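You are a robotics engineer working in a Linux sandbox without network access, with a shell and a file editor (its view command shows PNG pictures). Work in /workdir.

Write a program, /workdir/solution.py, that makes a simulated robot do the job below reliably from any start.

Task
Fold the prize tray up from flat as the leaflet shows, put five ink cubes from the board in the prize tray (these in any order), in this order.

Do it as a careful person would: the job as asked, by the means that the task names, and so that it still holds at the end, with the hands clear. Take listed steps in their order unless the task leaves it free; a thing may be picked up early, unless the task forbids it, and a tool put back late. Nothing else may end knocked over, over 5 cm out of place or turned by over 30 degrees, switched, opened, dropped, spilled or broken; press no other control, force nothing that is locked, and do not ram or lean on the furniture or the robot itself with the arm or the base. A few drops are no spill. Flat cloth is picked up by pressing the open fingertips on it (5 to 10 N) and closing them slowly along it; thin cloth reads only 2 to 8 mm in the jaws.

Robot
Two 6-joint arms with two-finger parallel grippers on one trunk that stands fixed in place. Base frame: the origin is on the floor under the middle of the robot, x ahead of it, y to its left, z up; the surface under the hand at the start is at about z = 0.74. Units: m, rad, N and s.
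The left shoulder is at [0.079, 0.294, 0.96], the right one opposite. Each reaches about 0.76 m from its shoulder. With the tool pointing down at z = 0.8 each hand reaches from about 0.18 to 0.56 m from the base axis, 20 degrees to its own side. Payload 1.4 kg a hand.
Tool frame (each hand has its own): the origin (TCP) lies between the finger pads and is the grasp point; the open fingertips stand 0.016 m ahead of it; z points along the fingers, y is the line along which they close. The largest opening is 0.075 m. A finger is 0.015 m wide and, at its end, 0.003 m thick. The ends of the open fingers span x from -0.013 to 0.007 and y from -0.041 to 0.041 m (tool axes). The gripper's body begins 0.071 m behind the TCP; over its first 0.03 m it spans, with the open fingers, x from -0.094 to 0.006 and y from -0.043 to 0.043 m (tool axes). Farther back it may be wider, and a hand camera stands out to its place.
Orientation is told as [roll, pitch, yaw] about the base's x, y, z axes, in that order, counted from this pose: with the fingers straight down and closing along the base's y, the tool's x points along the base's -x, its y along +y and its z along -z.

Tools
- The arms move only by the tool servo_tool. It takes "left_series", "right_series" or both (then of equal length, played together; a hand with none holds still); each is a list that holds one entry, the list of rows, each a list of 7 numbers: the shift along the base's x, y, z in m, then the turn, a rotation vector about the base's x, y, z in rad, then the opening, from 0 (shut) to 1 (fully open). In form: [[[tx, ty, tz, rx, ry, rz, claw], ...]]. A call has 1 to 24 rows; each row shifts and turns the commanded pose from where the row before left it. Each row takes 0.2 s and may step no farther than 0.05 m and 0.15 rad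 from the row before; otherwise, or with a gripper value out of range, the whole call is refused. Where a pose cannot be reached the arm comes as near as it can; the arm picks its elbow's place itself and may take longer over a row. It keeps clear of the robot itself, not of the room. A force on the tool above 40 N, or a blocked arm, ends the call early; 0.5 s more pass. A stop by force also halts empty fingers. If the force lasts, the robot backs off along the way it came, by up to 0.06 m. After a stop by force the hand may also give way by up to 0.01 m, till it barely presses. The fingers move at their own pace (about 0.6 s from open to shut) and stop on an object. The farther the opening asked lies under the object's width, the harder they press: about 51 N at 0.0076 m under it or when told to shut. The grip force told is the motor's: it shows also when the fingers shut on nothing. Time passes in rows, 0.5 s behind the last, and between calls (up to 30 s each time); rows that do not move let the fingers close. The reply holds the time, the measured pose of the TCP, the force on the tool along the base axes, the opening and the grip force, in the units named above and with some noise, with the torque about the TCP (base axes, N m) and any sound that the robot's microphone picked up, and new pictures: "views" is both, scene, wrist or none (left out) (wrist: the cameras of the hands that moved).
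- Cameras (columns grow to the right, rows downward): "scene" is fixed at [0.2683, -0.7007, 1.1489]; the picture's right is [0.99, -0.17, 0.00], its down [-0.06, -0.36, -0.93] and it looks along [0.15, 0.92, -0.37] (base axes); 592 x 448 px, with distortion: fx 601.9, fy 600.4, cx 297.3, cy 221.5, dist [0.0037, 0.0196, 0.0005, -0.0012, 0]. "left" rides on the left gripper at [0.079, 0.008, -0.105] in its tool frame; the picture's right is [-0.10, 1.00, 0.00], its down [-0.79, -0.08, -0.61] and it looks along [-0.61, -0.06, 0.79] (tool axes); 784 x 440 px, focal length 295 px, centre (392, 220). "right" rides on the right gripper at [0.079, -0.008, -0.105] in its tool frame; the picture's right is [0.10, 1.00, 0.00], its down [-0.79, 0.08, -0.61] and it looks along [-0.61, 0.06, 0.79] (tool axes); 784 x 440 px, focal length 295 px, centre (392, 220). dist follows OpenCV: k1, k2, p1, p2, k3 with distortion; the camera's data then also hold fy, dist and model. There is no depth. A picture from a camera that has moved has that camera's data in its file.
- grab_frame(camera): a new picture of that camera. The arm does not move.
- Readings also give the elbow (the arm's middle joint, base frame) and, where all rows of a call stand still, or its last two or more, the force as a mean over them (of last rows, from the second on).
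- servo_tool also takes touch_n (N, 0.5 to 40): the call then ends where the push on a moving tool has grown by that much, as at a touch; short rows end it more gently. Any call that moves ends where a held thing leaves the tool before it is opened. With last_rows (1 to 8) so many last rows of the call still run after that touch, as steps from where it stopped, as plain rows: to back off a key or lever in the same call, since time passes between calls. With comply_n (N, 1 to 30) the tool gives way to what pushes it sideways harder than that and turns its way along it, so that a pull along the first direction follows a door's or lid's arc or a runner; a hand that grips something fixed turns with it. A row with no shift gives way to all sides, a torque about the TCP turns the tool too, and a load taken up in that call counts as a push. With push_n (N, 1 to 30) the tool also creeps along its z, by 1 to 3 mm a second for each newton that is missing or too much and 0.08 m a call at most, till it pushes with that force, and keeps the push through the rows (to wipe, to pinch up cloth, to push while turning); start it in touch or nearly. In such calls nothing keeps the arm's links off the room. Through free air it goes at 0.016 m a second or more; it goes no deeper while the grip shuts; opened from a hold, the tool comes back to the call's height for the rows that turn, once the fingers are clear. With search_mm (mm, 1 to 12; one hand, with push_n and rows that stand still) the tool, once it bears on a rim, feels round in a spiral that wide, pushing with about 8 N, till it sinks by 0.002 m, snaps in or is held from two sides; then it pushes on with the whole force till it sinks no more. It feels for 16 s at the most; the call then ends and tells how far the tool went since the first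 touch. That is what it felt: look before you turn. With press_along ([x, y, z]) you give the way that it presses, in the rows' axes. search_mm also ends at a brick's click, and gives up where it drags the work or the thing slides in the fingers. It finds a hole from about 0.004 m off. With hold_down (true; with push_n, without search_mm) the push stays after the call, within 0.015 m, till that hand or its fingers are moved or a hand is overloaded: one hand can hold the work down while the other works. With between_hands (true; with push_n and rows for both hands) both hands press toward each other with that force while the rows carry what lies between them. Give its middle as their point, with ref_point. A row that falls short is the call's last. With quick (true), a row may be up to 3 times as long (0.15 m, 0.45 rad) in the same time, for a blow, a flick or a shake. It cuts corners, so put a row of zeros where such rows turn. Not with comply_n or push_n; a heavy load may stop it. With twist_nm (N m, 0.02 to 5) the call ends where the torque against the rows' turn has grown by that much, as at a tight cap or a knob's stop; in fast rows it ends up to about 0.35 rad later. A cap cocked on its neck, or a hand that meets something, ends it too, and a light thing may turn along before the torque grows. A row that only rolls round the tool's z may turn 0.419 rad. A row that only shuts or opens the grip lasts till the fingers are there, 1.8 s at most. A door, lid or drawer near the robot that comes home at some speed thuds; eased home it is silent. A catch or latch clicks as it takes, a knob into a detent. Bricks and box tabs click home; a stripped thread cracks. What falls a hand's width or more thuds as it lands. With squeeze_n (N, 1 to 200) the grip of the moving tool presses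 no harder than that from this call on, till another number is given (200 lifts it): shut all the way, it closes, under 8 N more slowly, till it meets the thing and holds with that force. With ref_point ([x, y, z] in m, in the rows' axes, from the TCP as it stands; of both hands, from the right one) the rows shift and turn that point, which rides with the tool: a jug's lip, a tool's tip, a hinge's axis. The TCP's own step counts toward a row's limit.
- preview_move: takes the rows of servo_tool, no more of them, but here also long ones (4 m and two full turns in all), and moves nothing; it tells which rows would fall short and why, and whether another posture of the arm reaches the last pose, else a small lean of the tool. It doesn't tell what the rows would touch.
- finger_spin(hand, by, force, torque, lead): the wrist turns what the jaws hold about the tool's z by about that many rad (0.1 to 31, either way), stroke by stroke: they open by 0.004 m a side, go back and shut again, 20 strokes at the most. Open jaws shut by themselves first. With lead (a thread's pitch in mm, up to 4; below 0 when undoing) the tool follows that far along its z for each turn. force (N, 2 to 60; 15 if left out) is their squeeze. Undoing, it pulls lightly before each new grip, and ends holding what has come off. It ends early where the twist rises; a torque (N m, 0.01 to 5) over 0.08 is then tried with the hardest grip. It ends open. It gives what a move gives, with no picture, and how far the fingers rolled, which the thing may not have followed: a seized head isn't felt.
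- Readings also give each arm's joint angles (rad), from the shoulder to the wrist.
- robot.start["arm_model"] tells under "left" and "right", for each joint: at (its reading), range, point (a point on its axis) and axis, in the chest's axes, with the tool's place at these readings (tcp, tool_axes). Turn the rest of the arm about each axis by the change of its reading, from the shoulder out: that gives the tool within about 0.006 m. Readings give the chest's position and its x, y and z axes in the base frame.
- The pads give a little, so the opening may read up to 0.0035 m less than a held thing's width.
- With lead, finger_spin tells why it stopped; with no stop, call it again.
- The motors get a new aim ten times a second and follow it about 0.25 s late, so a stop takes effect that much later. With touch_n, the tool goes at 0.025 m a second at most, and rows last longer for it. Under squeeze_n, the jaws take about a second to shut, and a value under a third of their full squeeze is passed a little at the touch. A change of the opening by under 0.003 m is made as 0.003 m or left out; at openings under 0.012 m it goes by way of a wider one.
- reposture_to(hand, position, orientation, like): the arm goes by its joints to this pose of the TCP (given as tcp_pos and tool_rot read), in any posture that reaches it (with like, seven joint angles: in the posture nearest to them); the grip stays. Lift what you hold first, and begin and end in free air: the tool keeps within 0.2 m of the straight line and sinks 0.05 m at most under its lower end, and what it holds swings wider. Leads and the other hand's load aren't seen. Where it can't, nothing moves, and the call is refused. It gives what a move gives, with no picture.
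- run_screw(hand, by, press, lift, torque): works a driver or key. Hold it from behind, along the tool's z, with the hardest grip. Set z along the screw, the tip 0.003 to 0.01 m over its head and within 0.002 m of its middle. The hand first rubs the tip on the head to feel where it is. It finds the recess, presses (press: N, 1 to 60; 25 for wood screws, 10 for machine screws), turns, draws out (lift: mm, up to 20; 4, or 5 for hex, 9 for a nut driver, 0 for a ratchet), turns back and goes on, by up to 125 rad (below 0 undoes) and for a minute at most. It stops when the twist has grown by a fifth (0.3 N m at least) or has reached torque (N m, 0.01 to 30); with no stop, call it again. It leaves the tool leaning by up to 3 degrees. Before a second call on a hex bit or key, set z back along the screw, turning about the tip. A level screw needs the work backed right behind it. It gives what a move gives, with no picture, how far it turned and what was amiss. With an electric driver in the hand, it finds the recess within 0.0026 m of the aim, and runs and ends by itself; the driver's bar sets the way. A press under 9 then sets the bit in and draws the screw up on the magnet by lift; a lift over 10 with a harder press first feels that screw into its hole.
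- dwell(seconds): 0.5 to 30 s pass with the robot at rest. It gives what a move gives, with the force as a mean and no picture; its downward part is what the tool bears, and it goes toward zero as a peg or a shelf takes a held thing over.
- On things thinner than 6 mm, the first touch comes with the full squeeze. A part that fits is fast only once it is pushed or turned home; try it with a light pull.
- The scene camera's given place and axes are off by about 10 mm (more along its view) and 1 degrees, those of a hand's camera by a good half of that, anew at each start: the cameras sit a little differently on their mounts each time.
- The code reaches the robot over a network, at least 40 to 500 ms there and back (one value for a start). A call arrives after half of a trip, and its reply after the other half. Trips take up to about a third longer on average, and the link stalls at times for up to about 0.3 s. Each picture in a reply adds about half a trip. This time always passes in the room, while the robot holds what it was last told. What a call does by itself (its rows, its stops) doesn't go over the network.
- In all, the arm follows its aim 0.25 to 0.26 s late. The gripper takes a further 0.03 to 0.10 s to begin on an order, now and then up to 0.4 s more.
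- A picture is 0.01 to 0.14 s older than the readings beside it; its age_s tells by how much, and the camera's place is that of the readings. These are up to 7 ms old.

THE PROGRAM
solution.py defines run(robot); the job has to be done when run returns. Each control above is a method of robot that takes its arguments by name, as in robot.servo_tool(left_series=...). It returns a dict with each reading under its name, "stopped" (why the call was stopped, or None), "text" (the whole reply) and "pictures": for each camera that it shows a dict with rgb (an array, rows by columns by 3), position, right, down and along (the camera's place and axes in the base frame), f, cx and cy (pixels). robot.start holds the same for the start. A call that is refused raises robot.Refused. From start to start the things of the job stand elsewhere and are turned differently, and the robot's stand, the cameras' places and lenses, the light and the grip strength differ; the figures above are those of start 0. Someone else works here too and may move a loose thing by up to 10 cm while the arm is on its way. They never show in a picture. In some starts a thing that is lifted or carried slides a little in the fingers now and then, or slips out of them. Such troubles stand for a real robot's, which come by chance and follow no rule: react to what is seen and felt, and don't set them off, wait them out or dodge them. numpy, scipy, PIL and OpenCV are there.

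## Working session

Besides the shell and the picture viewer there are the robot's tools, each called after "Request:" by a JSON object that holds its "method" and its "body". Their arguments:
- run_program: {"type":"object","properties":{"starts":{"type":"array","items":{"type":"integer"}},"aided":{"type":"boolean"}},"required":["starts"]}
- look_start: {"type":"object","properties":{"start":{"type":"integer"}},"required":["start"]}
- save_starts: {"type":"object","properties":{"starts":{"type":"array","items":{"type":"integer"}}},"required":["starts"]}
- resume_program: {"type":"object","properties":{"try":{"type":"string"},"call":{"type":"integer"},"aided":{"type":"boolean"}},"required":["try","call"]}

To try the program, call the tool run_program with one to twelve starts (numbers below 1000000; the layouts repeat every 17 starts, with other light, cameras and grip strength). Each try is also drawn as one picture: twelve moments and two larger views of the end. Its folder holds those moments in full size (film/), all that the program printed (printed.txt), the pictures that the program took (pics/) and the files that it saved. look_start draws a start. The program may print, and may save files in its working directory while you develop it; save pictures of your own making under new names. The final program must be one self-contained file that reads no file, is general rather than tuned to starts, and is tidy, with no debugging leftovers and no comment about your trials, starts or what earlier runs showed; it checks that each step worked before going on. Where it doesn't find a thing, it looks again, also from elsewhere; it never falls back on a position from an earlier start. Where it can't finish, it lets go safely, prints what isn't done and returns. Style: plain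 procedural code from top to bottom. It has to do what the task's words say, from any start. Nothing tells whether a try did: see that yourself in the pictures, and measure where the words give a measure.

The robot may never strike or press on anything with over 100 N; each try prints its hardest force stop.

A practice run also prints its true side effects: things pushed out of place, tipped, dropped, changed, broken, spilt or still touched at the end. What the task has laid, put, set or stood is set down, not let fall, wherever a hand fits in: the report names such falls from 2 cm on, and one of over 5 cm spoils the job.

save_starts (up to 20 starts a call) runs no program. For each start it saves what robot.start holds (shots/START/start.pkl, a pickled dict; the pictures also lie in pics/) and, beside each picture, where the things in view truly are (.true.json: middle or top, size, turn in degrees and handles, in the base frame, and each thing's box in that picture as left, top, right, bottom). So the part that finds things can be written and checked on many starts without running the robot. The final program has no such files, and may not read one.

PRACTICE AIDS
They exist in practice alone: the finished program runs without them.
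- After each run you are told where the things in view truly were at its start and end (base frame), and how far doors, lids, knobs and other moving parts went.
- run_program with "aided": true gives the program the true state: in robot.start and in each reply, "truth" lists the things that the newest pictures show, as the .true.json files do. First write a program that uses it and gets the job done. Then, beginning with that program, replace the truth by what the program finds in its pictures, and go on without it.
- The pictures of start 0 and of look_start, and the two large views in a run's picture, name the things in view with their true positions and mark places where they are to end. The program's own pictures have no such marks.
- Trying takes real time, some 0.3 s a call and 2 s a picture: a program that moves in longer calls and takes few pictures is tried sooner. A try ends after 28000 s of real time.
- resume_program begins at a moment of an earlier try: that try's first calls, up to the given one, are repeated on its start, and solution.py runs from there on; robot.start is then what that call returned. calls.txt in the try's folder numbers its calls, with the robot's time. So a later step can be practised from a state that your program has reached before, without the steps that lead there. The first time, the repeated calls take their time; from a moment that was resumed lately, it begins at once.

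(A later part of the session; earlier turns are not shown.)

```bash
cd /workdir; cat c_see.py
```

```text
# ---------------------------------------------------------------- pictures

def project(view, points):
    """Pixels of points that are given in the view's frame."""
    local = (points - view['eye']) @ view['axes']
    return local[..., :2] / np.maximum(local[..., 2:], 1e-3) * view['f'] + view['centre']


def sample(image, pixels):
    """The image's values at the pixels; zero outside it."""
    grid = pixels.astype(np.float32).reshape(-1, pixels.shape[-2], 2)
    return cv2.remap(image, grid, None, cv2.INTER_LINEAR).reshape(pixels.shape[:-1] + image.shape[2:])


def shifted(view, x):
    return dict(view, eye=view['eye'] + x[:3], axes=rotation(x[3:]) @ view['axes'])


def seen_from(view, c, T):
    """The view in the frame that has origin c and axes T in the view's present frame."""
    return dict(view, eye=T.T @ (view['eye'] - c), axes=T.T @ view['axes'])


def normals(view, points, directions):
    """Pixels of points on lines, and unit vectors across the lines' images."""
    pixels = project(view, points)
    along = project(view, points + directions * 1e-4) - pixels
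    return pixels, along[..., ::-1] * [1, -1] / (np.linalg.norm(along, axis=-1, keepdims=True) + 1e-12)


def find_edges(image, pixels, across, reach):
    """Where, within reach across each pixel, the image rises most steeply, and by how much."""
    steps = np.arange(-reach - 2, reach + 2.01, 0.5)
    profile = sample(image, pixels[:, None] + steps[None, :, None] * across[:, None])
    rise, steps = profile[:, 4:] - profile[:, :-4], steps[2:-2]
    k = np.argmax(rise[:, 1:-1] * (1 - 0.3 * (steps[1:-1] / (reach + 1)) ** 2), 1) + 1
    a, b, c = (rise[np.arange(len(k)), k + i] for i in (-1, 0, 1))
    offset = steps[k] + 0.5 * np.clip(0.5 * (a - c) / np.minimum(a - 2 * b + c, -1e-6), -1, 1)
    return pixels + offset[:, None] * across, b


def find_mount(hand, picture):
    """Place and axes of a hand's camera in the tool frame, from the outline of the fingers."""
    s = hand['sign']
    axes = np.array([[-0.0976 * s, 0.9952, 0], [-0.7871, -0.0772 * s, -0.612], [-0.609, -0.0597 * s, 0.7909]]).T
    view = dict(eye=np.array([0.079, 0.008 * s, -0.105]), axes=nearest_rotation(axes), f=picture['f'],
                centre=np.array([picture['cx'], picture['cy']]) - 0.5)
    points, directions = [], []
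    for s in (-1, 1):
        corners = (FINGER + Y * hand['width'] / 2) * [1, s, 1]
        for a, b, n in zip(corners[:-1], corners[1:], (12, 3, 2, 6, 12)):
            trim = 0.2 if n < 7 else 0.05
            points += [a + (b - a) * (trim + (1 - 2 * trim) * (i + 0.5) / n) for i in range(n)]
            directions += [(b - a) * s] * n
    points, directions = np.array(points), np.array(directions)
    image = np.log(cv2.GaussianBlur(picture['rgb'].max(2).astype(np.float32), (0, 0), 0.7) + 15)
    x = np.zeros(6)
    for reach in (28, 15, 8, 5, 3, 2, 2):
        pixels, across = normals(shifted(view, x), points, directions)
        edges, rise = find_edges(image, pixels, across, reach)
        x = solve(lambda x: 2 * ((project(shifted(view, x), points) - edges) * across).sum(1)[rise > 0.2],
                  x, np.zeros(6), np.array([0.0045] * 3 + [0.006] * 3), max(1, reach / 2))[0]
    return shifted(view, x)


def take_view(hand):
    """The picture in the hand's last reply, or else a new one, with the camera's pose in the hand's frame."""
    if hand['name'] not in hand['reply'].get('pictures', {}):
        hand['reply'] = hand['robot'].grab_frame(camera=hand['name'])
        log(hand, hand['reply'], '', TIP, None)  # DEV
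    rgb = cv2.GaussianBlur(hand['reply']['pictures'][hand['name']]['rgb'].astype(np.float32), (0, 0), 0.7)
    clear = np.zeros(rgb.shape[:2], np.float32)
    clear[3:-3, 3:-3] = 1
    body = np.array([[x, y, z] for x in (-0.096, 0.012) for y in (-0.068, 0.068) for z in (-0.066, -0.075)])
    finger = np.vstack([FINGER, [[-0.096, 0, -0.07], [-0.05, 0.012, -0.04], [-0.096, 0.02, -0.07], [0.008, 0, -0.06], [0.01, 0.024, -0.06]]])
    held = [np.array(list(itertools.product((-0.021, 0.021), (-0.017, 0.017), (-0.005, 0.028))))] * int(holds_cube(hand))
    for part in [body] + [(finger + Y * hand['width'] / 2) * [1, s, 1] for s in (-1, 1)] + held:
        hull = cv2.convexHull(project(hand['mount'], part).round().astype(np.int32))
        cv2.fillConvexPoly(clear, hull, 0)
        cv2.polylines(clear, [hull], True, 0, 9)
    p, R = pose(hand, hand['mount']['eye'])
    red, green, blue = np.moveaxis(rgb, 2, 0)
    view = dict(hand['mount'], eye=p, axes=R @ hand['mount']['axes'], q=hand['q'].copy(), rgb=rgb, clear=clear,
                teal=(np.minimum(green, 1.1 * blue) - red) / (green + red + 20))
    keep(hand, view)  # DEV
    return view


def plane(xs, ys, z):
    """A level grid of points; rows go along x, columns along y."""
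    return np.stack(np.broadcast_arrays(xs[:, None], ys[None, :], z), -1)


# ---------------------------------------------------------------- finding the blank, and learning the arms' errors from it

def search_outline(view, outline, reach, yaws, cell=0.004, height=0.0, least=1.0):
    """Best fit of a teal shape near the origin of the view's frame: likeness (0 to 1), centre, axes.

    Of a shape with a height only the rim counts, as things may stand in it. 'least' is the share that should be in view.
    """
    half, slack = int(np.linalg.norm(outline, axis=1).max() / cell) + 5, int(reach / cell)
    steps = np.arange(-half - slack, half + slack + 1) * cell
    pixels = project(view, np.array([plane(steps, steps, z) for z in (0.0, height)]))
    teal = sample(view['teal'], pixels)
    votes = np.select([teal > 0.16, teal > -0.13], [1, -1], 0)  # wood tells nothing: the board may lie on the card
    evidence = (votes * sample(view['clear'], pixels)).min(0).astype(np.float32)
    centres = plane(steps[half:-half], steps[half:-half], 0.0)
    best, square = (-np.inf, None, None), np.ones((9, 9), np.uint8)
    for yaw in yaws:
        shape = np.zeros((2 * half + 1,) * 2, np.uint8)
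        corners = outline @ yawed(yaw)[:2, :2].T / cell + half
        cv2.fillPoly(shape, [(corners[:, ::-1] * 16).round().astype(np.int32)], 1, shift=4)
        kernel = 2 * shape.astype(np.float32) - cv2.dilate(shape, square) - (height > 0) * cv2.erode(shape, square)
        seen = cv2.matchTemplate(np.abs(evidence), np.abs(kernel), cv2.TM_CCORR)
        score = cv2.matchTemplate(evidence, kernel, cv2.TM_CCORR) / np.maximum(seen, least * np.abs(kernel).sum())
        if score.max() > best[0]:
            best = score.max(), centres[np.unravel_index(np.argmax(score), score.shape)], yawed(yaw)
    return best


def fit_blank(view):
    """The camera's pose over the flat blank, refined on its outline, with its covariance and how many points are fitting."""
    corners = np.c_[np.vstack([OUTLINE, OUTLINE[:1]]), np.full(len(OUTLINE) + 1, 0.0015)]
    points, directions = points_along(corners[::-1], 0.004, 0.001)
    x = np.zeros(6)
    for reach in (24, 14, 8, 5, 3, 2, 2):
        pixels, across = normals(shifted(view, x), points, directions)
        edges, rise = find_edges(view['teal'], pixels, across, reach)
        inside, outside = (sample(view['teal'], edges + k * across) for k in (3, -3))
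        good = (rise > 0.07) & (inside > 0.15) & (np.abs(outside) < 0.13) & (sample(view['clear'], edges) > 0.99)
        x, misfits, covariance = solve(lambda x: 2 * ((project(shifted(view, x), points) - edges) * across).sum(1)[good],
                                       x, np.zeros(6), np.array([0.03] * 3 + [0.1] * 3), max(1, reach / 2))
    return dict(shifted(view, x), covariance=covariance + np.diag([0.0006] * 3 + [0.003] * 3) ** 2, fitting=np.sum(np.abs(misfits) < 2))


def locate_camera(view):
    """The best fit to the flat blank from several first guesses."""
    guesses = [seen_from(view, height * UP, np.eye(3)) for height in (-0.016, 0, 0.016)]
    guesses = [seen_from(guess, *search_outline(guess, OUTLINE, 0.12, range(-21, 22, 3))[1:]) for guess in guesses]
    guesses = [view] + [seen_from(guess, along * Y, np.eye(3)) for guess in guesses for along in (-0.02, 0, 0.02)]
    return max((fit_blank(guess) for guess in guesses), key=lambda fit: fit['fitting'])


def fit_errors(hand, tray, views, tray_spread):
    """The arm's errors and the blank's place that best explain the camera poses that were seen."""
    weights = [np.linalg.inv(np.linalg.cholesky(view['covariance'])) for view in views]

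    def frame(x):
        return dict(c=tray['c'] + [x[-3], x[-2], 0], T=about(UP, x[-1]) @ tray['T'])

    def misfit(x):
        poses = [true_chain(hand, view['q'], x[:-3], frame(x))[:2] for view in views]
        return np.concatenate([weight @ np.r_[p + R @ hand['mount']['eye'] - view['eye'],
                                              rotation_vector(R @ hand['mount']['axes'] @ view['axes'].T)]
                               for (p, R), view, weight in zip(poses, views, weights)])

    x, misfits, _ = solve(misfit, np.r_[hand['errors'], 0, 0, 0], np.r_[ERROR_MEAN, 0, 0, 0],
                          np.r_[ERROR_SPREAD, np.array([1, 1, 5]) * tray_spread], 2.5)
    return dict(errors=x[:-3], frame=frame(x), views=list(views), misfit=np.sqrt(np.mean(misfits ** 2)))


def learn_errors(hand, tray, views, tray_spread):
    """Set the arm's errors and the blank's place by the views, less one if they disagree. Gives those that were used."""
    fit = fit_errors(hand, tray, views, tray_spread)
    if fit['misfit'] > 1.5 and len(views) > 1:
        fit = min((fit_errors(hand, tray, rest, tray_spread) for rest in itertools.combinations(views, len(views) - 1)),
                  key=lambda fit: fit['misfit'])
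    say('sight', hand['name'], len(views), len(fit['views']), '%.2f' % fit['misfit'])  # DEV
    hand['errors'] = fit['errors']
    tray.update(fit['frame'])
    return fit['views']


def find_blank(hand, tray):
    """Look for the flat blank, from where the hand is and then from elsewhere."""
    hand['frame'] = dict(TABLE, c=TABLE['c'] + 0.42 * X + 0.1 * Y)
    for spot in (None, (-0.02, 0.1), (0.03, 0.0), (-0.02, 0.25), (-0.06, -0.1), (-0.1, 0.1)):
        if spot:
            go_near(hand, np.r_[spot, 0.22], leaning(X, 10) @ DOWN, OPEN)
        likeness, c, T = search_outline(take_view(hand), OUTLINE, 0.4, range(-90, 90, 4))
        say('find', likeness, c, heading(T[:, 0]))  # DEV
        if likeness > 0.55:
            tray.update(c=hand['frame']['c'] + c, T=T)
            return
    raise ValueError('the flat blank is not to be seen')


def sight_blank(hand, tray, stands, tray_spread):
    """Look at the blank from several stands (x, y, height, yaw, pitch, roll). Gives the views."""
    views = []
    hand['errors'] = ERROR_MEAN.copy()
    for x, y, height, yaw, pitch, roll in stands:
        hand['frame'] = TABLE
        if not go_near(hand, np.r_[tray['c'][:2] + [x, y], height], yawed(yaw) @ leaning(X, pitch) @ leaning(Y, roll) @ DOWN, 0.0):
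            continue
        hand['frame'] = tray
        view = locate_camera(take_view(hand))
        if view['fitting'] >= 70:
            views = learn_errors(hand, tray, views + [view], tray_spread)
    if len(views) < 4 or fit_errors(hand, tray, views, tray_spread)['misfit'] > 2:
        raise ValueError('the views of the flat blank do not agree')
    park(hand)
    return views


def learn_print(tray, views):
    """Note the card's colour and the print on the tray's floor, by which the tray is followed from here on."""
    pixels = [project(view, plane(np.arange(-58, 59) / 1000, np.arange(-86, 87) / 1000, CARD)) for view in views]
    clear = np.array([sample(view['clear'], at) for view, at in zip(views, pixels)]) > 0.99
    teal = np.array([sample(view['teal'], at) for view, at in zip(views, pixels)])
    tray['teal'] = np.median(teal[clear])
    tray['print'] = ((strokes(teal, 15) * clear).sum(0) / np.maximum(clear.sum(0), 1)).astype(np.float32)


def strokes(teal, size):
    """Thin pale lines on teal."""
    if teal.ndim > 2:
        return np.array([strokes(layer, size) for layer in teal])
    return cv2.morphologyEx(teal, cv2.MORPH_BLACKHAT, np.ones((size, size), np.uint8))


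def learn_table(tray, views):
    """Map how far each place lies inside the free part of the table; below zero off it or under another thing."""
    grid = plane(np.arange(0.1, 0.8, 0.005), np.arange(-0.4, 0.7, 0.005), TABLE['c'][2])
    local = (grid - tray['c']) @ tray['T']
    beyond = np.array([[-cv2.pointPolygonTest(OUTLINE.astype(np.float32), (float(x), float(y)), True) for x, y, _ in row] for row in local])
    votes = np.zeros(beyond.shape)
    for view in views:
        pixels = project(view, local)
        seen = sample(view['clear'], pixels) > 0.99
        shade = np.log(sample(view['rgb'], pixels) + 10)
        shade -= np.median(shade[seen & (beyond > 0.005) & (beyond < 0.025)], 0)
        alike = (np.ptp(shade, axis=2) < 0.085) & (shade[..., 1] > -0.7) & (shade[..., 1] < 0.35)
        votes += seen * np.where(alike, 1, -1) / np.linalg.norm(local - view['eye'], axis=2) ** 2
    free = cv2.morphologyEx(((votes > 0) | (beyond < 0.002)).astype(np.uint8), cv2.MORPH_CLOSE, np.ones((3, 3), np.uint8))
    labels = cv2.connectedComponents(cv2.morphologyEx(free, cv2.MORPH_OPEN, np.ones((9, 9), np.uint8)))[1]
    free = (labels == labels.flat[np.argmin(beyond)]).astype(np.uint8)
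    tray['room'] = 0.005 * (cv2.distanceTransform(free, cv2.DIST_L2, 3) - cv2.distanceTransform(1 - free, cv2.DIST_L2, 3))


def room_at(tray, points):
    return sample(tray['room'], (points[..., 1::-1] - [-0.4, 0.1]) / 0.005)


def is_covered(views, side):
    """Whether the wooden board lies on a long wall or its ears."""
    edge = points_along(np.array([[69, 149], [87, 149], [99, 127], [102, 0]]) / 1000, 0.004)[0]
    points = np.c_[np.vstack([edge * [side, -1], edge * [side, 1]]), np.full(2 * len(edge), CARD)]
    votes = 0
    for view in views:
        pixels = project(view, points)
        votes = votes + sample(view['clear'], pixels) * np.where(sample(view['teal'], pixels) < -0.1, 1, -1)
    DEV['cov'] = np.sum(votes > 0)  # DEV
    return np.sum(votes > 0) > 2


def survey(left, right):
    """Find the flat blank and learn both arms' errors, the print and the free table from it."""
    tray = dict(wall={-1: 0, 1: 0}, ear={(side, end): 0 for side in (-1, 1) for end in (-1, 1)}, end={-1: (0, 0), 1: (0, 0)},
                swept=set(), doubled={-1: False, 1: False}, clicks={-1: 0, 1: 0}, tries=0, filling=False, filled=[])
    park(right)
    find_blank(left, tray)
    views = sight_blank(left, tray, [(0, 0, 0.17, 0, -5, 0), (-0.03, 0, 0.07, 0, 10, 20), (-0.03, 0.02, 0.07, -30, 0, -25),
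                                     (0, 0.06, 0.07, -90, 0, 0), (-0.02, 0.11, 0.06, -90, 25, 20), (0.02, -0.03, 0.07, -80, -15, -25),
                                     (-0.02, -0.04, 0.07, 60, 0, 0), (-0.06, 0, 0.15, -20, -10, 0)], 0.1)
    learn_print(tray, views)
    learn_table(tray, views)
    tray['covered'] = {side: tray['c'] for side in (-1, 1) if is_covered(views, side)}
    sight_blank(right, tray, [(-0.04, -0.12, 0.12, 45, 10, 0), (-0.03, -0.09, 0.07, 90, 25, 0), (-0.06, -0.1, 0.07, 10, 10, 30),
                              (-0.02, -0.11, 0.07, 70, 10, -20), (-0.04, -0.04, 0.07, 60, 30, 0), (-0.05, -0.2, 0.1, 0, 0, 0),
                              (0, -0.22, 0.09, 90, 25, 15)], 1e-5)
    left['frame'] = tray
    view = go_near(left, 0.14 * UP, tray['T'].T @ DOWN, OPEN) and track(left, tray)
    if not view or view['moved'] > 0.012:
        raise ValueError('the flat blank has been moved')
    return tray


# ---------------------------------------------------------------- following the tray and its flaps

def match_print(view, tray, cell, reach, yaws):
    """Best fit of the floor's print near the origin of the view's frame: likeness (0 to 1), shift, turn."""
    half, slack = int(0.105 / cell), int(reach / cell)
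    steps = np.arange(-half - slack, half + slack + 1) * cell
    pixels = project(view, plane(steps, steps, CARD))
    clear = (sample(view['clear'], pixels) > 0.99).astype(np.float32)
    teal = sample(cv2.GaussianBlur(view['teal'], (0, 0), 500 * cell), pixels)
    seen = strokes(np.where(clear > 0, teal, 0).astype(np.float32), int(0.015 / cell) | 1) * clear
    known = cv2.GaussianBlur(tray['print'], (0, 0), 400 * cell)
    grid = plane(steps[slack:-slack], steps[slack:-slack], 0.0)
    scores = []
    for yaw in yaws:
        at = (grid @ yawed(yaw))[..., 1::-1] * 1000 + [86, 58]
        inside = sample(np.ones_like(known), at)
        pattern = sample(known, at) - inside * known.mean()
        power = np.maximum(cv2.matchTemplate(seen ** 2, inside, cv2.TM_CCORR), 0.3 * np.sum(pattern ** 2))
        scores.append(cv2.matchTemplate(seen, pattern, cv2.TM_CCORR) / np.sqrt(power * np.sum(pattern ** 2)))
    scores = np.pad(scores, 1, mode='reflect')
    peak = np.array(np.unravel_index(np.argmax(scores[1:-1, 1:-1, 1:-1]), np.array(scores.shape) - 2)) + 1
    top = scores[tuple(peak)]
    low, high = (np.array([scores[tuple(peak + s * step)] for step in np.eye(3, dtype=int)]) for s in (-1, 1))
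    k, i, j = peak - 1 + 0.5 * (low - high) / np.minimum(low - 2 * top + high, -1e-9)
    return top, np.array([i - slack, j - slack, 0]) * cell, yawed(np.interp(k, np.arange(len(yaws)), yaws))


def track(hand, tray, yaws=range(-40, 41, 4)):
    """Set the tray's place by the hand's picture. Gives the view in the tray's new frame, or None if it isn't found."""
    view = take_view(hand)
    _, shift, turn = match_print(view, tray, 0.003, 0.15, yaws)
    likeness, more, further = match_print(seen_from(view, shift, turn), tray, 0.001, 0.005, np.arange(-4, 4.1, 1))
    found = likeness > (0.45 if tray['filling'] and np.linalg.norm(shift) > 0.012 else 0.35)
    DEV['track'] = 'p%.2f' % likeness  # DEV
    if tray['filling'] and not found:  # the cubes hide the print, so go by the rim
        likeness, shift, turn = search_outline(view, BOX, 0.15, range(-40, 41, 4), 0.003, WALL, 0.4)
        _, more, further = search_outline(seen_from(view, shift, turn), BOX, 0.005, range(-3, 4), 0.001, WALL, 0.1)
        found = likeness > 0.6
    shift, turn = shift + turn @ more, turn @ further
    DEV['track'] += ' %.2f %s %.1f' % (likeness, (shift[:2] * 1000).round(), heading(turn[:, 0]))  # DEV
    if not found:
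        say('lost', DEV['n'], DEV['track'])  # DEV
        return None
    tray.update(c=tray['c'] + tray['T'] @ shift, T=tray['T'] @ turn)
    return dict(seen_from(view, shift, turn), moved=np.linalg.norm(shift) + 0.1 * np.linalg.norm(rotation_vector(turn)))


def wall_point(side, wall, up, along, ear=0.0):
    """A point of a long wall or its ear that lies so far from the wall's hinge and along it when flat."""
    beyond = np.maximum(0, np.abs(along) - EAR_HINGE)
    inward = beyond * sin(ear)
    return np.stack(np.broadcast_arrays(side * (WALL_HINGE + up * cos(wall) - inward * sin(wall)),
                                        along - np.sign(along) * beyond * (1 - cos(ear)),
                                        CARD / 2 + up * sin(wall) + inward * cos(wall)), -1)


def end_point(end, outer, curl, across, length):
    """A point of an end flap that lies so far from its hinge when flat; curl is the bend from outer to inner wall."""
    angles = outer, outer + np.maximum(0, 0.72 * (curl - 50)), outer + curl
    parts = np.minimum(length, OUTER), np.clip(length - OUTER, 0, TOP), np.maximum(0, length - OUTER - TOP)
    return np.stack(np.broadcast_arrays(across, end * (END_HINGE + sum(part * cos(a) for part, a in zip(parts, angles))),
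                                        CARD / 2 + sum(part * sin(a) for part, a in zip(parts, angles))), -1)


def evidence(views, tray, shape, edges, faces):
    """For each guess of a flap's shape: how many of its edge points show an edge, less its face points that aren't teal."""
    points, directions = (np.vstack(parts) for parts in zip(*(points_along(np.array(edge) / 1000, 0.005) for edge in edges)))
    on_edge, ahead, on_face = (shape(*flat.T) for flat in (points, points + 0.001 * directions, np.array(faces) / 1000))
    total = 0
    for view in views:
        teal = np.clip(view['teal'] / tray['teal'], 0.2, 0.9)
        pixels, across = normals(view, on_edge, ahead - on_edge)
        step = np.abs(sample(teal, pixels + 1.5 * across) - sample(teal, pixels - 1.5 * across))
        total = total + np.sum((np.minimum(step / 0.35, 1) - 0.25) * sample(view['clear'], pixels), -1)
        pixels = project(view, on_face)
        total = total - np.sum((sample(teal, pixels) < 0.45) * sample(view['clear'], pixels), -1)
    return total


def measure_flaps(views, tray, ends):
    """Set the angles of the long walls, and of the ears and end flaps at the given ends."""
    for side in (-1, 1):
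        angles = np.arange(-2, 112.0)
        score = evidence(views, tray, lambda up, along: wall_point(side, angles[:, None], up, along),
                         [[(44, -92), (44, 92)]], [(36, along) for along in range(-85, 86, 10)])
        for end in (-1, 1):
            score = score + evidence(views, tray, lambda up, along: wall_point(side, angles[:, None], up, end * along, tray['ear'][side, end]),
                                     [[(42.4, 96), (40, 128), (26.7, 153.3), (5, 153.3)]], [(30, 110), (28, 130), (15, 145)]) * (tray['ear'][side, end] < 8)
        tray['wall'][side] = wall = angles[np.argmax(score)]
        for end in ends if wall > 60 else ():
            angles = np.arange(-18, 112.0 if (side, end) in tray['swept'] else 30.0)
            score = evidence(views, tray, lambda up, along: wall_point(side, wall, up, end * along, angles[:, None]),
                             [[(42.4, 96), (40, 128), (26.7, 153.3), (5, 153.3)]], [(30, 110), (28, 130), (15, 145)])
            tray['ear'][side, end] = angles[np.argmax(score)]
    for end in ends:
        most = (100.0, 196.0) if tray['doubled'][end] else (70.0, 130.0)
        outer, curl = (grid.reshape(-1, 1) for grid in np.meshgrid(np.arange(0, most[0], 2), np.arange(-4, most[1], 2)))
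        score = evidence(views, tray, lambda across, length: end_point(end, outer, curl, across, length),
                         [[(-64, 2), (-64, 44)], [(64, 2), (64, 44)], [(-61, 49), (-58, 91.7), (58, 91.7), (61, 49)]],
                         [(across, length) for across in (-50, -25, 0, 25, 50) for length in (20, 38, 56, 70, 85)])
        tray['end'][end] = outer[np.argmax(score), 0], curl[np.argmax(score), 0]


def find_again(hand, tray):
    """Look for the tray from higher up and from several sides."""
    for offset in (0 * X, 0.1 * Y, -0.1 * Y, 0.08 * X, -0.08 * X):
        hand['frame'] = TABLE
        go_near(hand, np.r_[tray['c'][:2], 0.2] + offset, DOWN)
        hand['frame'] = tray
        if track(hand, tray, range(-180, 180, 4)):
            return
    raise ValueError('the tray is not to be seen')


def look(hand, tray, focus, out, ends=()):
    """Look down on a part of the tray from two stands, and measure the tray's place and its flaps."""
    hand['frame'], views = tray, []
    if hand['reply']['time'] > PATIENCE:
        raise TimeoutError('the folding makes no headway')
    for _ in range(8):
        R, k = upright_for(hand, focus + 0.1 * UP, out), 1 - 2 * len(views)
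        if not any(go_near(hand, focus + k * yawed(yaw) @ (0.045 * out + 0.02 * R[:, 0]) + 0.12 * UP, yawed(yaw) @ R, OPEN, squeeze_n=200)
                   for yaw in (0, 90, -90, 180)):
            continue
        DEV['focus'] = focus, out, ends, len(views)  # DEV
        view = track(hand, tray)
        DEV['focus'] = None  # DEV
        if not view:
            find_again(hand, tray)
        views = views + [view] if view and view['moved'] < 0.03 else []
        if len(views) == 2:
            measure_flaps(views, tray, ends)
            compare(tray, ends)  # DEV
            return
    raise ValueError('the tray does not come into clear view')


def still_there(hand, tray):
    """Refine the tray's place from the picture that the hand took on arriving above it. False if it was moved."""
    view = track(hand, tray)
    return not view or view['moved'] < 0.012
```

```bash
cd /workdir; cat d_fold.py
```

```text
# ---------------------------------------------------------------- moving the tray

def awkwardness(tray, centres, end):
    """How badly each place suits the tray, with the given end to the left and still to be folded."""
    near = 0.075 if min(tray['wall'].values()) > 60 else 0.118
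    back = 0.12 if is_closed(tray, -end) else 0.2
    needs = np.array([(-0.06, -back, 4), (0, -back, 4), (0.06, -back, 4), (0.125, -0.1, 2), (0.125, 0.1, 2), (-near, -0.05, 1),
                      (-near, 0.05, 1), (-0.045, 0.15, 0.5), (0.045, 0.15, 0.5), (0, 0.2, 0.1)])
    lack = np.maximum(0, 0.008 - room_at(tray, centres[:, None, :2] + needs[:, :2]))
    x, y = centres[:, 0], centres[:, 1]
    out_of_reach = np.maximum(0, 0.35 - x) + np.maximum(0, np.hypot(x - 0.079, y + 0.294) - 0.66)
    return lack @ needs[:, 2] + 3 * out_of_reach + 0.15 * np.abs(x - 0.385) + 0.08 * np.abs(y - 0.15)


def best_place(tray, end):
    """The best place for the tray, and how much worse its present one is."""
    centres = plane(np.arange(0.34, 0.47, 0.005), np.arange(-0.05, 0.35, 0.005), TABLE['c'][2]).reshape(-1, 3)
    cost = awkwardness(tray, centres, end)
    return centres[np.argmin(cost)], awkwardness(tray, tray['c'][None], end)[0] - cost.min()


def drag(hand, tray, goal):
    """Draw the flat blank toward a place with the fingertips pressed lightly on it."""
    shift = tray['T'].T @ (goal - tray['c'])
    along = yawed(heading(shift)) @ X
    spot = 0.04 * along + CARD * UP
    R = leaning(tray['T'].T @ X, 12) @ tray['T'].T @ DOWN
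    if travel(hand, spot + 0.06 * UP, R, 0.05, views='wrist') and still_there(hand, tray) and place(hand, spot + 0.006 * UP, R):
        glide(hand, [(spot,), (None, None, None, -5 * UP), (None, None, None, 3 * along - 5 * UP), (spot + shift + 0.012 * along,), ()],
              step=0.008, tag='dragged')
        glide(hand, [(pose(hand)[0], None, None, 0 * UP), (pose(hand)[0] + 0.06 * UP,)], tag='drag off')


def carry(hand, tray, goal, turn):
    """Take the tray by a long wall, slide it to a place and turn it there as far as the wrist allows."""
    shift = tray['T'].T @ (goal - tray['c'])
    stages = [(0 * X, 0), (shift / 2, 0), (shift, 0)] + [(shift, a) for a in np.linspace(0, turn, int(abs(turn) / 10) + 2)[1:]]
    ways = []
    for side, along, s in itertools.product([side for side in (-1, 1) if tray['wall'][side] > 60], (0, -0.05, 0.05), (1, -1)):
        wall = tray['wall'][side]
        R = leaning(side * X, 4 if along else wall - 90) @ facing(s * Y)
        way, worst = [], 0.3
        for offset, angle in stages:
            stage = offset + yawed(angle) @ wall_point(side, wall, 0.02, along), yawed(angle) @ R
            spare = min(margin(hand, *stage), margin(hand, stage[0] + 0.055 * UP, stage[1]))
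            if spare < 0.08:
                break
            way, worst = way + [stage], min(worst, spare)
        ways.append((len(way) + worst - 5 * abs(along), way))
    way = max(ways, key=lambda option: option[0], default=(0, []))[1]
    if len(way) < 2:
        raise ValueError('no long wall of the tray is within reach')
    p, R = way[0]
    if not (travel(hand, p - 0.055 * R[:, 2], R, 0.03, views='wrist', squeeze_n=200) and still_there(hand, tray) and place(hand, p, R)):
        return
    if glide(hand, [(None, None, 0.0), (), ()], squeeze_n=30, tag='wall gripped') and hand['width'] < 0.006:
        glide(hand, [(point + 0.004 * UP, axes) for point, axes in way] + [way[-1], ()], step=0.015, tag='carried %d' % len(way))
    p, R = pose(hand)
    glide(hand, [(None, None, 0.03), (), (), (p - 0.05 * R[:, 2],)], mode='free', squeeze_n=200, tag='let go')
    if len(way) > 2:
        expect_move(tray, way[0], (p, R))


def expect_move(tray, before, after):
    """Take the tray to have gone along with the hand, until the next look."""
    turn = yawed(heading((after[1] @ before[1].T)[:, 0]))
    shift = (after[0] - turn @ before[0]) * [1, 1, 0]
    tray.update(c=tray['c'] + tray['T'] @ shift, T=tray['T'] @ turn)


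def settle(hand, tray, end):
    """Bring the tray to a good place with the given end to the left. True if it had to be moved."""
    for moves in range(7):
        turn = (90 - heading(end * tray['T'][:, 1]) + 240) % 360 - 240  # a half turn swings that end past the robot's side
        goal, gain = best_place(tray, end if abs(turn) < 120 else -end)  # it slides before it turns
        if abs(turn) < 15 and gain < (0.015 if moves in (1, 2) else 0.03):
            return moves > 0
        say('-- settle', goal, gain, turn)  # DEV
        carry(hand, tray, goal, turn)
        look(hand, tray, 0 * X, Y)
    raise ValueError('the tray does not let itself be moved')


# ---------------------------------------------------------------- folding with one hand
# One finger pins the card to the table while the other bends a flap. A 'pinch' holds the pinned spot,
# the direction 'out' from there to the other finger, and the tool's upright axes.

# Ways to catch the edge of a flap that lies flat, tried in turn: twist, press, steps of (roll, squeeze).
CATCHES = [((12, 4), 19, [(-2, 13)]),
           ((12, 4), 20, [(-2, 14), (-5, 4), (-0.5, 4), (-0.5, 11)]),
           ((0, 0), 18, [(-2.5, 15)]),
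           ((3, 0), 18, [(-3.2, 14)]),
           ((12, 4), 20, [(-2, 14), (-5, 4), (-0.5, 4), (-0.5, 11)]),
           ((0, 0), 19, [(-2, 15)]),
           ((-3, 0), 18, [(-2.5, 16)]),
           ((0, 0), 18, [(-3, 15)])]


def pin_tip(pinch, width):
    return TIP - np.sign(pinch['upright'][:, 1] @ pinch['out']) * width / 2 * Y


def pinch_pose(pinch, roll, width):
    """Place and axes of the tool when it is rolled about the pinning fingertip, which lifts the other one."""
    R = leaning(pinch['out'], roll) @ pinch['upright']
    return pinch['spot'] + 0.003 * max(0, sin(roll)) * UP - R @ pin_tip(pinch, width), R


def note_spot(hand, pinch):
    pinch['spot'] = np.r_[pose(hand, pin_tip(pinch, hand['width']))[0][:2], CARD]


def plan_pinch(hand, hinge, out, inset, most, aside=0.0, twist=(0, 0)):
    """The pinch, inset from a hinge, in the posture that can roll farthest; 'top' tells how far, up to 'most'.

    A twist (pitch, yaw) stands each finger on one corner and lets that corner of the free finger lead.
    """
    options = []
    for k, flip in ((1, 1), (-1, 1), (1, -1), (-1, -1)):
        along = k * np.cross(UP, out)
        turn = yawed(-k * flip * twist[1]) @ about(out, np.radians(k * flip * twist[0]))
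        pinch = dict(spot=hinge - inset * out - aside * along + CARD * UP, out=yawed(-k * flip * twist[1]) @ out,
                     upright=turn @ facing(along), hinge=hinge, top=-1)
        p, R = pinch_pose(pinch, -4, OPEN)
        if margin(hand, p + 0.06 * UP, R, TCP) > 0.07:
            for roll in np.linspace(0, most, 10):
                if margin(hand, *pinch_pose(pinch, roll, 0.065), TCP) < 0.07:
                    break
                pinch['top'] = roll
        options.append((pinch['top'] + 3 * flip - 2 * np.linalg.norm(rotation_vector(pinch['upright'] @ pose(hand)[1].T)), pinch))
    return max(options, key=lambda option: option[0])[1]


def land(hand, tray, pinch, roll, press, width=OPEN, back=0.0):
    """Come down on the spot and pin it; with 'back', from that far inward, pushing an overhanging flap out of the way."""
    p, R = pinch_pose(pinch, roll, width)
    way = [(p - inward * pinch['out'] + height * UP,) for inward, height in ((back, 0.043), (min(back, 0.01), 0.043), (-0.004, 0.033))]
    done = (travel(hand, p - back * pinch['out'] + 0.06 * UP, R, width, TCP, views='wrist', squeeze_n=200) and still_there(hand, tray)
            and (not back or glide(hand, way + [()], TCP, step=0.008, tag='pushed out'))
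            and place(hand, p + 0.006 * UP, R, width, TCP, step=0.012 if back else 0.03)
            and glide(hand, [(p,), (None, None, None, -press * UP)], TCP, step=0.005))
    note_spot(hand, pinch)
    return done


def leave(hand, pinch, width=OPEN):
    """Let the flap spring back while the card is still pinned, then lift off."""
    if hand['push'][2] > -1:
        p, R = pose(hand, pin_tip(pinch, hand['width']) - pin_tip(pinch, width))
        hand['opening'] = hand['width']
        return glide(hand, [(p, R, width), (), (p + 0.03 * UP,)], TCP, step=0.008, mode='free', squeeze_n=200)
    roll = np.degrees(rotation_vector(pose(hand)[1] @ pinch['upright'].T) @ np.cross(pinch['out'], UP))
    hand['opening'] = hand['width']
    note_spot(hand, pinch)
    way = [(*pinch_pose(pinch, roll, w), w, -8 * UP) for w in np.linspace(hand['width'], width, int(abs(width - hand['width']) / 0.01) + 2)]
    return glide(hand, way + [(), (way[-1][0] + 0.05 * UP, None, None, 0 * UP)], TCP, squeeze_n=200)


def lift_flap(hand, tray, hinge, out, length, rest, deepest, most, aside=0.0):
    """Catch a low flap's edge on the free finger's pad and roll the hand, which bends the flap some way up."""
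    tray['tries'] += 1
    twist, press, steps = CATCHES[tray['tries'] % len(CATCHES)] if rest < 8 else ((0, 0), 20, [(-1.5, 12)])
    reach, height = (length, 0) if rest < 8 else (length * cos(rest), length * sin(rest))
    inset = min(deepest, 0.0675 - reach)
    pinch = plan_pinch(hand, hinge, out, inset, most, aside, twist)
    if land(hand, tray, pinch, steps[0][0], press, min(OPEN, inset + reach + 0.008)):
        width = (hinge - pinch['spot']) @ pinch['out'] + reach
        for roll, squeeze in steps:
            hand['opening'] = max(width - 0.014, reach - 0.004)
            if not glide(hand, [pinch_pose(pinch, roll, width), ()] + [()] * (len(steps) == 1), TCP, squeeze_n=squeeze):
                break
            if roll == steps[0][0]:
                note_spot(hand, pinch)
            width = hand['width']
        else:
            DEV['lift'] = 'LIFT v%d rest %.1f %s x%.0f w%.1f g%.0f' % (tray['tries'] % len(CATCHES), rest, 'end' if aside else 'wall', (tray['T'] @ out)[0], width * 1000, hand['grip'])  # DEV
            note_spot(hand, pinch)
            angles = np.arange(heading([reach, height]), 125)
            ahead, above = width - reach + length * cos(angles), length * sin(angles)
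            span = np.hypot(ahead, above)
            rolls = np.degrees(np.arctan2(above, ahead) - np.arcsin(np.minimum(1, height / span)))
            widths = np.sqrt(np.maximum(0, span ** 2 - height ** 2))
            top = min(pinch['top'], np.interp(60, angles - rolls, rolls))
            hand['opening'] = np.interp(top, rolls, widths) - 0.012
            push = -press * UP - 3.5 * (rest >= 8) * out
            glide(hand, [(*pinch_pose(pinch, roll, np.interp(roll, rolls, widths)), None, push) for roll in np.linspace(0, top, int(top / 7) + 2)[1:]],
                  TCP, turn=0.14, tag=DEV['lift'] + ' rolled %d' % top)
    leave(hand, pinch)


def fold_wall(hand, tray, side, peak, radius):
    """Close the jaws on a steep long wall, so that the free fingertip bends it past square to the peak angle."""
    pinch = wall_pinch(hand, side, tray['wall'][side])
    if land(hand, tray, pinch, 3, 20):
        inset = (pinch['hinge'] - pinch['spot']) @ pinch['out']
        way = [(*pinch_pose(pinch, 5, 0.068), 0.068)]
        for angle in np.arange(peak, 79, -12)[::-1]:
            roll = min(pinch['top'], heading([inset + radius * cos(angle) + CARD * sin(angle), radius * sin(angle) - CARD * cos(angle)]))
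            width = min(0.066, (inset * sin(angle) + CARD) / sin(angle - roll))
            way.append((*pinch_pose(pinch, roll, width), width))
        if peak > 150:  # rolling back presses the wall farther down
            way.append(pinch_pose(pinch, 14, width))
        glide(hand, way + [()], TCP, squeeze_n=25, turn=0.07, tag='folded %d in%.0f' % (peak, inset * 1000))
    leave(hand, pinch)


def wall_pinch(hand, side, rest):
    return plan_pinch(hand, side * WALL_HINGE * X, side * X, min(0.046, 0.0675 - WALL * cos(rest)), 36)


def bend_wall(hand, tray, side):
    """One stroke that brings a long wall nearer to upright."""
    rest = tray['wall'][side]
    if rest < 45:
        lift_flap(hand, tray, side * WALL_HINGE * X, side * X, WALL, rest, 0.046, 36)
    elif rest < 65:
        fold_wall(hand, tray, side, 142, 0.026)
    else:
        fold_wall(hand, tray, side, 158, 0.031)
    look(hand, tray, side * WALL_HINGE * X, side * X)


def ear_way(hand, tray, side, end, peak):
    """The way on which the shut fingertips sweep an ear round to the peak angle; None if it is out of reach."""
    wall, start = tray['wall'][side], tray['ear'][side, end] - 28
    angles = np.r_[np.linspace(start, peak, int((peak - start) / 14) + 2), peak]
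    pushes = [-side * cos(angle) * X - end * sin(angle) * Y for angle in angles]
    points = [wall_point(side, wall, 0.013, end * (EAR_HINGE + 0.036), angle) - 0.006 * push for angle, push in zip(angles, pushes)]
    for lean, yaw in ((12, 0), (12, -20), (12, 20), (0, 0), (0, -25), (0, 25), (22, -20), (22, 20)):
        R = leaning(-end * Y, lean) @ yawed(yaw) @ facing(end * Y)
        if all(margin(hand, point + up * UP, R) > 0.08 for point, up in ((points[0], 0.07), (points[0], 0), (points[-1], 0.07))):
            return [(point, R, 0.0, 0.7 * push) for point, push in zip(points, pushes)]
    return None


def bend_ear(hand, tray, side, end, peak):
    way = ear_way(hand, tray, side, end, peak)
    if not way:
        raise ValueError('an ear is out of reach')
    p, R = way[0][:2]
    if travel(hand, p + 0.05 * UP, R, 0.0, squeeze_n=200) and place(hand, p + 0.04 * UP, R) and glide(hand, [(p,), ()], step=0.012, touch_n=12, tag='ear down'):
        glide(hand, way[1:], step=0.012, tag='ear swept %d' % peak)
        tray['swept'].add((side, end))
        glide(hand, [(way[-4][0] + 0.02 * UP, None, None, 0 * UP), (way[-5][0] + 0.06 * UP,)], step=0.015)
    else:
        glide(hand, [(pose(hand)[0] + 0.06 * UP,)], mode='free')


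def crease_top(hand, tray, end):
    """Press the inner wall flat on the free pad and roll, which breaks the second crease of the narrow top.

    False if the inner wall was still too low to slide up the pad.
    """
    out, slid = end * Y, True
    pinch = plan_pinch(hand, END_HINGE * out, out, -0.027, 16, -0.003)
    overhang = (pinch['spot'] - end_point(end, *tray['end'][end], 0.0, OUTER + TOP + INNER)) @ out
    if land(hand, tray, pinch, 5, 24, 0.066, max(0, overhang + 0.015)):
        flush = 0.049 - (pinch['spot'] - pinch['hinge']) @ out
        way = [(*pinch_pose(pinch, roll, w), w) for roll, w in np.linspace((6, 0.066), (2, flush + 0.004), 7)[1:]]
        slid = not glide(hand, way + [(), ()], TCP, squeeze_n=12, tag='near %.0f' % (flush * 1000)) or hand['width'] < flush + 0.011
        hand['opening'] = max(0.006, flush - 0.011)
        for roll, less, inward in ((0, 0.001, 3), (9, 0.003, 6), (15, 0.006, 6)):
            if not (slid and hand['push'][2] < -1 and glide(hand, [(*pinch_pose(pinch, roll, flush - less), None, -23 * UP - inward * out), (), ()],
                                                            TCP, squeeze_n=16, tag='top %d' % roll)):
                break
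    leave(hand, pinch)
    return slid


# ---------------------------------------------------------------- closing an end with both hands

def hold_floor(hand, tray, end):
    """Set the shut fingertips on the floor near the other end, leaning away from the end that is being closed."""
    hand['frame'] = tray
    for lean in (26, 32, 38):
        along = 0.076 - WALL * sin(lean) / cos(lean) if is_closed(tray, -end) else 0.066
        spot = -along * end * Y + CARD * UP
        R = leaning(yawed(-25) @ (end * Y), lean) @ facing(end * X)
        if min(margin(hand, spot, R), margin(hand, spot - 0.07 * R[:, 2], R)) > 0.15:
            return (any(travel(hand, spot - 0.07 * R[:, 2], R, 0.0, views='wrist', squeeze_n=200) and still_there(hand, tray) for _ in range(2))
                    and place(hand, spot + 0.007 * UP, R) and glide(hand, [(spot,), (None, None, None, -15 * UP)], step=0.005, tag='hold %d' % lean))
    raise ValueError('the right hand cannot reach the tray')


def still_presses(holder):
    """Whether the holding hand's push lasts; a stop of the other hand ends it."""
    take_readings(holder, holder['robot'].dwell(seconds=0.5))
    log(holder, holder['reply'], '', TIP, None)  # DEV
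    if holder['reply']['right_wrist_force'][2] < 10:
        say('dropped', holder['reply']['right_wrist_force'])  # DEV
        forget_command(holder)
    return holder['push'][2] < -1


def release_floor(holder):
    if still_presses(holder):
        glide(holder, [(None, None, None, 0 * UP), ()], tag='unloaded')
    for _ in range(4):
        p, R = pose(holder)
        goals = [p + 0.03 * UP - back * R[:, 2] for back in ((0.02,) if p[2] > 0.015 else (0, 0.02))] + [p - 0.03 * R[:, 2]]
        goals = [goal for goal in goals if margin(holder, goal, R) > 0]
        if p[2] > 0.05 or not goals:
            break
        glide(holder, [(goals[0],), ()], step=0.015, mode='free', tag='released')
    park(holder)


def erect(hand, tray, end):
    """Grip the inner wall and pull the outer wall up by it."""
    upright = upright_for(hand, end * END_HINGE * Y + 0.03 * UP, Y)

    def grip(outer, curl):
        return end_point(end, outer, curl, 0.0, OUTER + TOP + 0.022), leaning(end * Y, np.clip(outer + curl - 90, -20, 20)) @ upright

    p, R = grip(*tray['end'][end])
    if not (travel(hand, p - 0.05 * R[:, 2], R, 0.03, height=0.11, squeeze_n=200) and place(hand, p, R, tag='start')
            and glide(hand, [(None, None, 0.0), ()], squeeze_n=30, tag='gripped')):
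        return
    for outer, top, total in ((30, 62, 102), (55, 80, 105), (70, 90, 108), (80, 95, 110), (45, 75, 110)):
        s, h = np.array([[cos(a), sin(a)] for a in (outer, top, total)]).T @ [OUTER, TOP, 0.022]
        stage = np.array([0, end * (END_HINGE + s), h + CARD / 2]), leaning(end * Y, total - 90) @ upright
        if not glide(hand, [stage, ()], step=0.005, mode='follow' if outer != 45 else 'free', tag='raised %d' % outer):
            break
    p, R = pose(hand)
    glide(hand, [(None, None, 0.05), (), (), (p - 0.03 * R[:, 2],), (p + 0.06 * UP, upright)], mode='free', squeeze_n=200, tag='away')


def tuck(hand, end):
    """One finger pushes the outer wall upright while the other rolls the inner wall over the ears and down inside them."""
    upright = upright_for(hand, end * END_HINGE * Y + 0.03 * UP, Y)
    pinch = dict(out=-end * Y, upright=upright)

    def outer_tip(outside, height, lean, width, press=0):
        R = leaning(-end * Y, lean) @ upright
        p = np.array([0, end * (END_HINGE + outside / 1000), height / 1000]) - R @ pin_tip(pinch, width / 1000)
        return p, R, width / 1000, press * (0.6 * end * Y - UP)

    lean = next((lean for lean in (38, 34) if all(margin(hand, *outer_tip(*spot, lean, 40)[:2], TCP) > 0.08 for spot in ((75, 28), (7, 37)))), 30)
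    if not (travel(hand, *outer_tip(75, 75, 30, 40)[:3], TCP, height=0.11, squeeze_n=200) and place(hand, *outer_tip(75, 28, lean, 40)[:3], TCP, tag='start')):
        return False
    for stage in ((42, 28, lean, 40), (24, 29.5, lean, 40), (13.5, 34.5, lean, 38), (9, 36, lean, 35), (11, 34, 22, 31, 3.5),
                  (11, 32, 10, 26, 1.5), (6, 30, 0, 21), (4, 26, 0, 17), (3.5, 20, 0, 13)):
        goal = outer_tip(*stage)
        glide(hand, [goal, ()], TCP, step=0.006, mode='follow', squeeze_n=20, tag='tuck %d %d %d' % stage[:3])
        if 'force' in (hand['reply']['stopped'] or '') or pose(hand, TCP)[0][2] > goal[0][2] + 0.016:  # the inner wall rests on the ears
            return False
    return True


def latch(hand, end):
    """Squeeze the double wall, which brings the tabs over their slots, then slide down it to drive them in."""
    upright = upright_for(hand, end * END_HINGE * Y + 0.03 * UP, Y)
    spot, heard = end * (END_HINGE - 0.003) * Y, hand['clicks']
    for height, squeeze in ((0.02, 13), (0.03, 14), (0.03, 17)):
        if hand['clicks'] >= heard + 2:
            break
        if height > 0.02:
            let_go(hand, 0.013)
            place(hand, spot + (height + 0.004) * UP, upright, 0.013, tag='up')
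        for force in (squeeze, 32):
            if hand['width'] > 0.0068:
                glide(hand, [(spot + height * UP, None, 0.0), (), (), ()], squeeze_n=force, tag='shut %d' % force)
        if not 0.004 < hand['width'] < 0.012:
            break
        for drop in (0.006, 0.013):
            if hand['clicks'] < heard + 2:
                glide(hand, [(), (spot + (height - drop) * UP, None, None, -1.45 * squeeze * UP), ()], squeeze_n=squeeze, tag='slid')


def press_top(hand, end, inset):
    """Press on the top of an end wall whose tabs stand in their slots but have not clicked."""
    spot = end * (END_HINGE - inset) * Y + (OUTER + 0.003) * UP
    R = max((yawed(yaw) @ upright_for(hand, spot, Y) for yaw in (-50, 50)), key=lambda R: margin(hand, spot, R))
    if travel(hand, spot + 0.03 * UP, R, 0.0, squeeze_n=200) and place(hand, spot + 0.006 * UP, R):
        glide(hand, [(spot,), (None, None, None, -22 * UP), ()], step=0.005, tag='top pressed')
    glide(hand, [(None, None, None, 0 * UP), (spot + 0.04 * UP,)])


def close_end(hand, end):
    """Push the end wall upright, roll the inner wall over and latch it. True if the jaws came to hold the double wall."""
    doubled = tuck(hand, end)
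    if doubled:
        latch(hand, end)
        doubled = hand['width'] < 0.014
    withdraw(hand)
    return doubled


# ---------------------------------------------------------------- the leaflet's steps

def left_end(tray):
    return 1 if tray['T'][1, 1] > 0 else -1


def wall_ease(hand, tray, side):
    """How far the hand can roll at a long wall; not at all close to the robot's body or while the wall lies under the board."""
    covered = side in tray['covered'] and np.linalg.norm(tray['c'] - tray['covered'][side]) < 0.03
    if covered or (tray['c'] + side * 0.08 * tray['T'][:, 0])[0] < 0.26:
        return 0
    return min(wall_pinch(hand, side, rest)['top'] for rest in (0, 60))


def raise_long_walls(hand, tray):
    look(hand, tray, 0 * X, Y)
    end, folds, misses, drags = left_end(tray), {-1: 0, 1: 0}, {-1: 0, 1: 0}, 0
    for _ in range(70):
        ease = {side: wall_ease(hand, tray, side) for side in (-1, 1) if tray['wall'][side] < np.interp(folds[side], (2, 3, 8), (85, 76, 70))}
        if not ease:
            return
        side = max(ease, key=lambda side: ease[side] + tray['wall'][side] // 10 - 12 * (misses[side] // 8) - 0.1 * side * end)
        if tray['wall'][-side] > 60:
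            settle(hand, tray, end)
        elif ease[side] < min(27, 40 - 3 * drags):
            goal = best_place(tray, end)[0] - 0.015 * np.clip(drags - 1, 0, 3) * X
            say('-- drag', ease, goal)  # DEV
            drag(hand, tray, np.maximum(goal, [0.37, -1, 0]))
            look(hand, tray, 0 * X, Y)
            misses, drags = {-1: 0, 1: 0}, drags + 1
            continue
        folds[side] += tray['wall'][side] > 60
        bend_wall(hand, tray, side)
        misses[side] = (misses[side] + 1) * (tray['wall'][side] < 15)
    raise ValueError('a long wall does not stay up')


def is_closed(tray, end):
    return tray['clicks'][end] >= 2


def work_on_end(hand, holder, tray, end):
    """Stroke by stroke: ears in, inner wall and top creased, end wall up, inner wall over and latched."""
    strokes, inner, steep = [], 44, 42
    look(hand, tray, end * 0.12 * Y, end * Y, [end])
    while not is_closed(tray, end) and len(strokes) < 50 and strokes.count('tuck') < 6 and strokes.count('press') < 4:
        if not still_presses(holder):
            if end * pose(holder)[0][1] > -0.025:
                raise ValueError('the tray has slid under the holding hand')
            glide(holder, [(None, None, None, -15 * UP)], tag='press')
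        heard, (outer, curl) = hand['clicks'], tray['end'][end]
        side = min((-1, 1), key=lambda side: tray['ear'][side, end])
        if outer < 15 and curl < 25 and tray['ear'][side, end] < 72:
            stroke = side
            bend_ear(hand, tray, side, end, min(160, 149 + 5 * strokes.count(side)))
        elif outer < 26 and curl < steep:
            stroke = 'lift'
            lift_flap(hand, tray, end * (END_HINGE + OUTER + TOP / 2) * Y, end * Y, INNER + TOP / 2, curl, 0.013 if curl < 8 else 0.019, 28, 0.012)
        elif outer > 80:
            stroke = 'press'
            press_top(hand, end, (0.005, 0.008, 0.002, 0.011)[strokes.count(stroke)])
        elif strokes[-2:] == ['tuck'] * 2 or curl < inner + 40 and strokes[-4:] != ['crease'] * 4 and not {'erect', 'tuck'} & set(strokes[-1:]):
            stroke = 'crease'
            steep = steep if crease_top(hand, tray, end) else min(54, curl + 4)
        elif outer < 26:
            stroke = 'erect'
            erect(hand, tray, end)
        else:
            save_state('tuck%d_%d' % (end, DEV['n']), hand, holder, tray)  # DEV
            stroke = 'tuck'
            tray['doubled'][end] = close_end(hand, end)
        strokes.append(stroke)
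        tray['clicks'][end] += hand['clicks'] - heard
        look(hand, tray, end * 0.12 * Y, end * Y, [end])
        if stroke == 'lift':
            inner = max(44, tray['end'][end][1])


def fold_end(left, right, tray, end):
    """Turn the tray so that an end lies to the left, and close that end while the right hand holds the floor."""
    if is_closed(tray, end):
        return
    look(left, tray, 0 * X, Y)
    settle(left, tray, end)
    for side in (-1, 1):
        if tray['wall'][side] < 70 and not is_closed(tray, -end):
            bend_wall(left, tray, side)
    travel(left, end * 0.17 * Y + 0.12 * UP, upright_for(left, end * 0.12 * Y, Y), OPEN)
    if hold_floor(right, tray, end):
        save_state('held%d_%d' % (end, DEV['n']), left, right, tray)  # DEV
        work_on_end(left, right, tray, end)
    if not is_closed(tray, end):
        raise ValueError('an end wall has not latched')
    release_floor(right)
```

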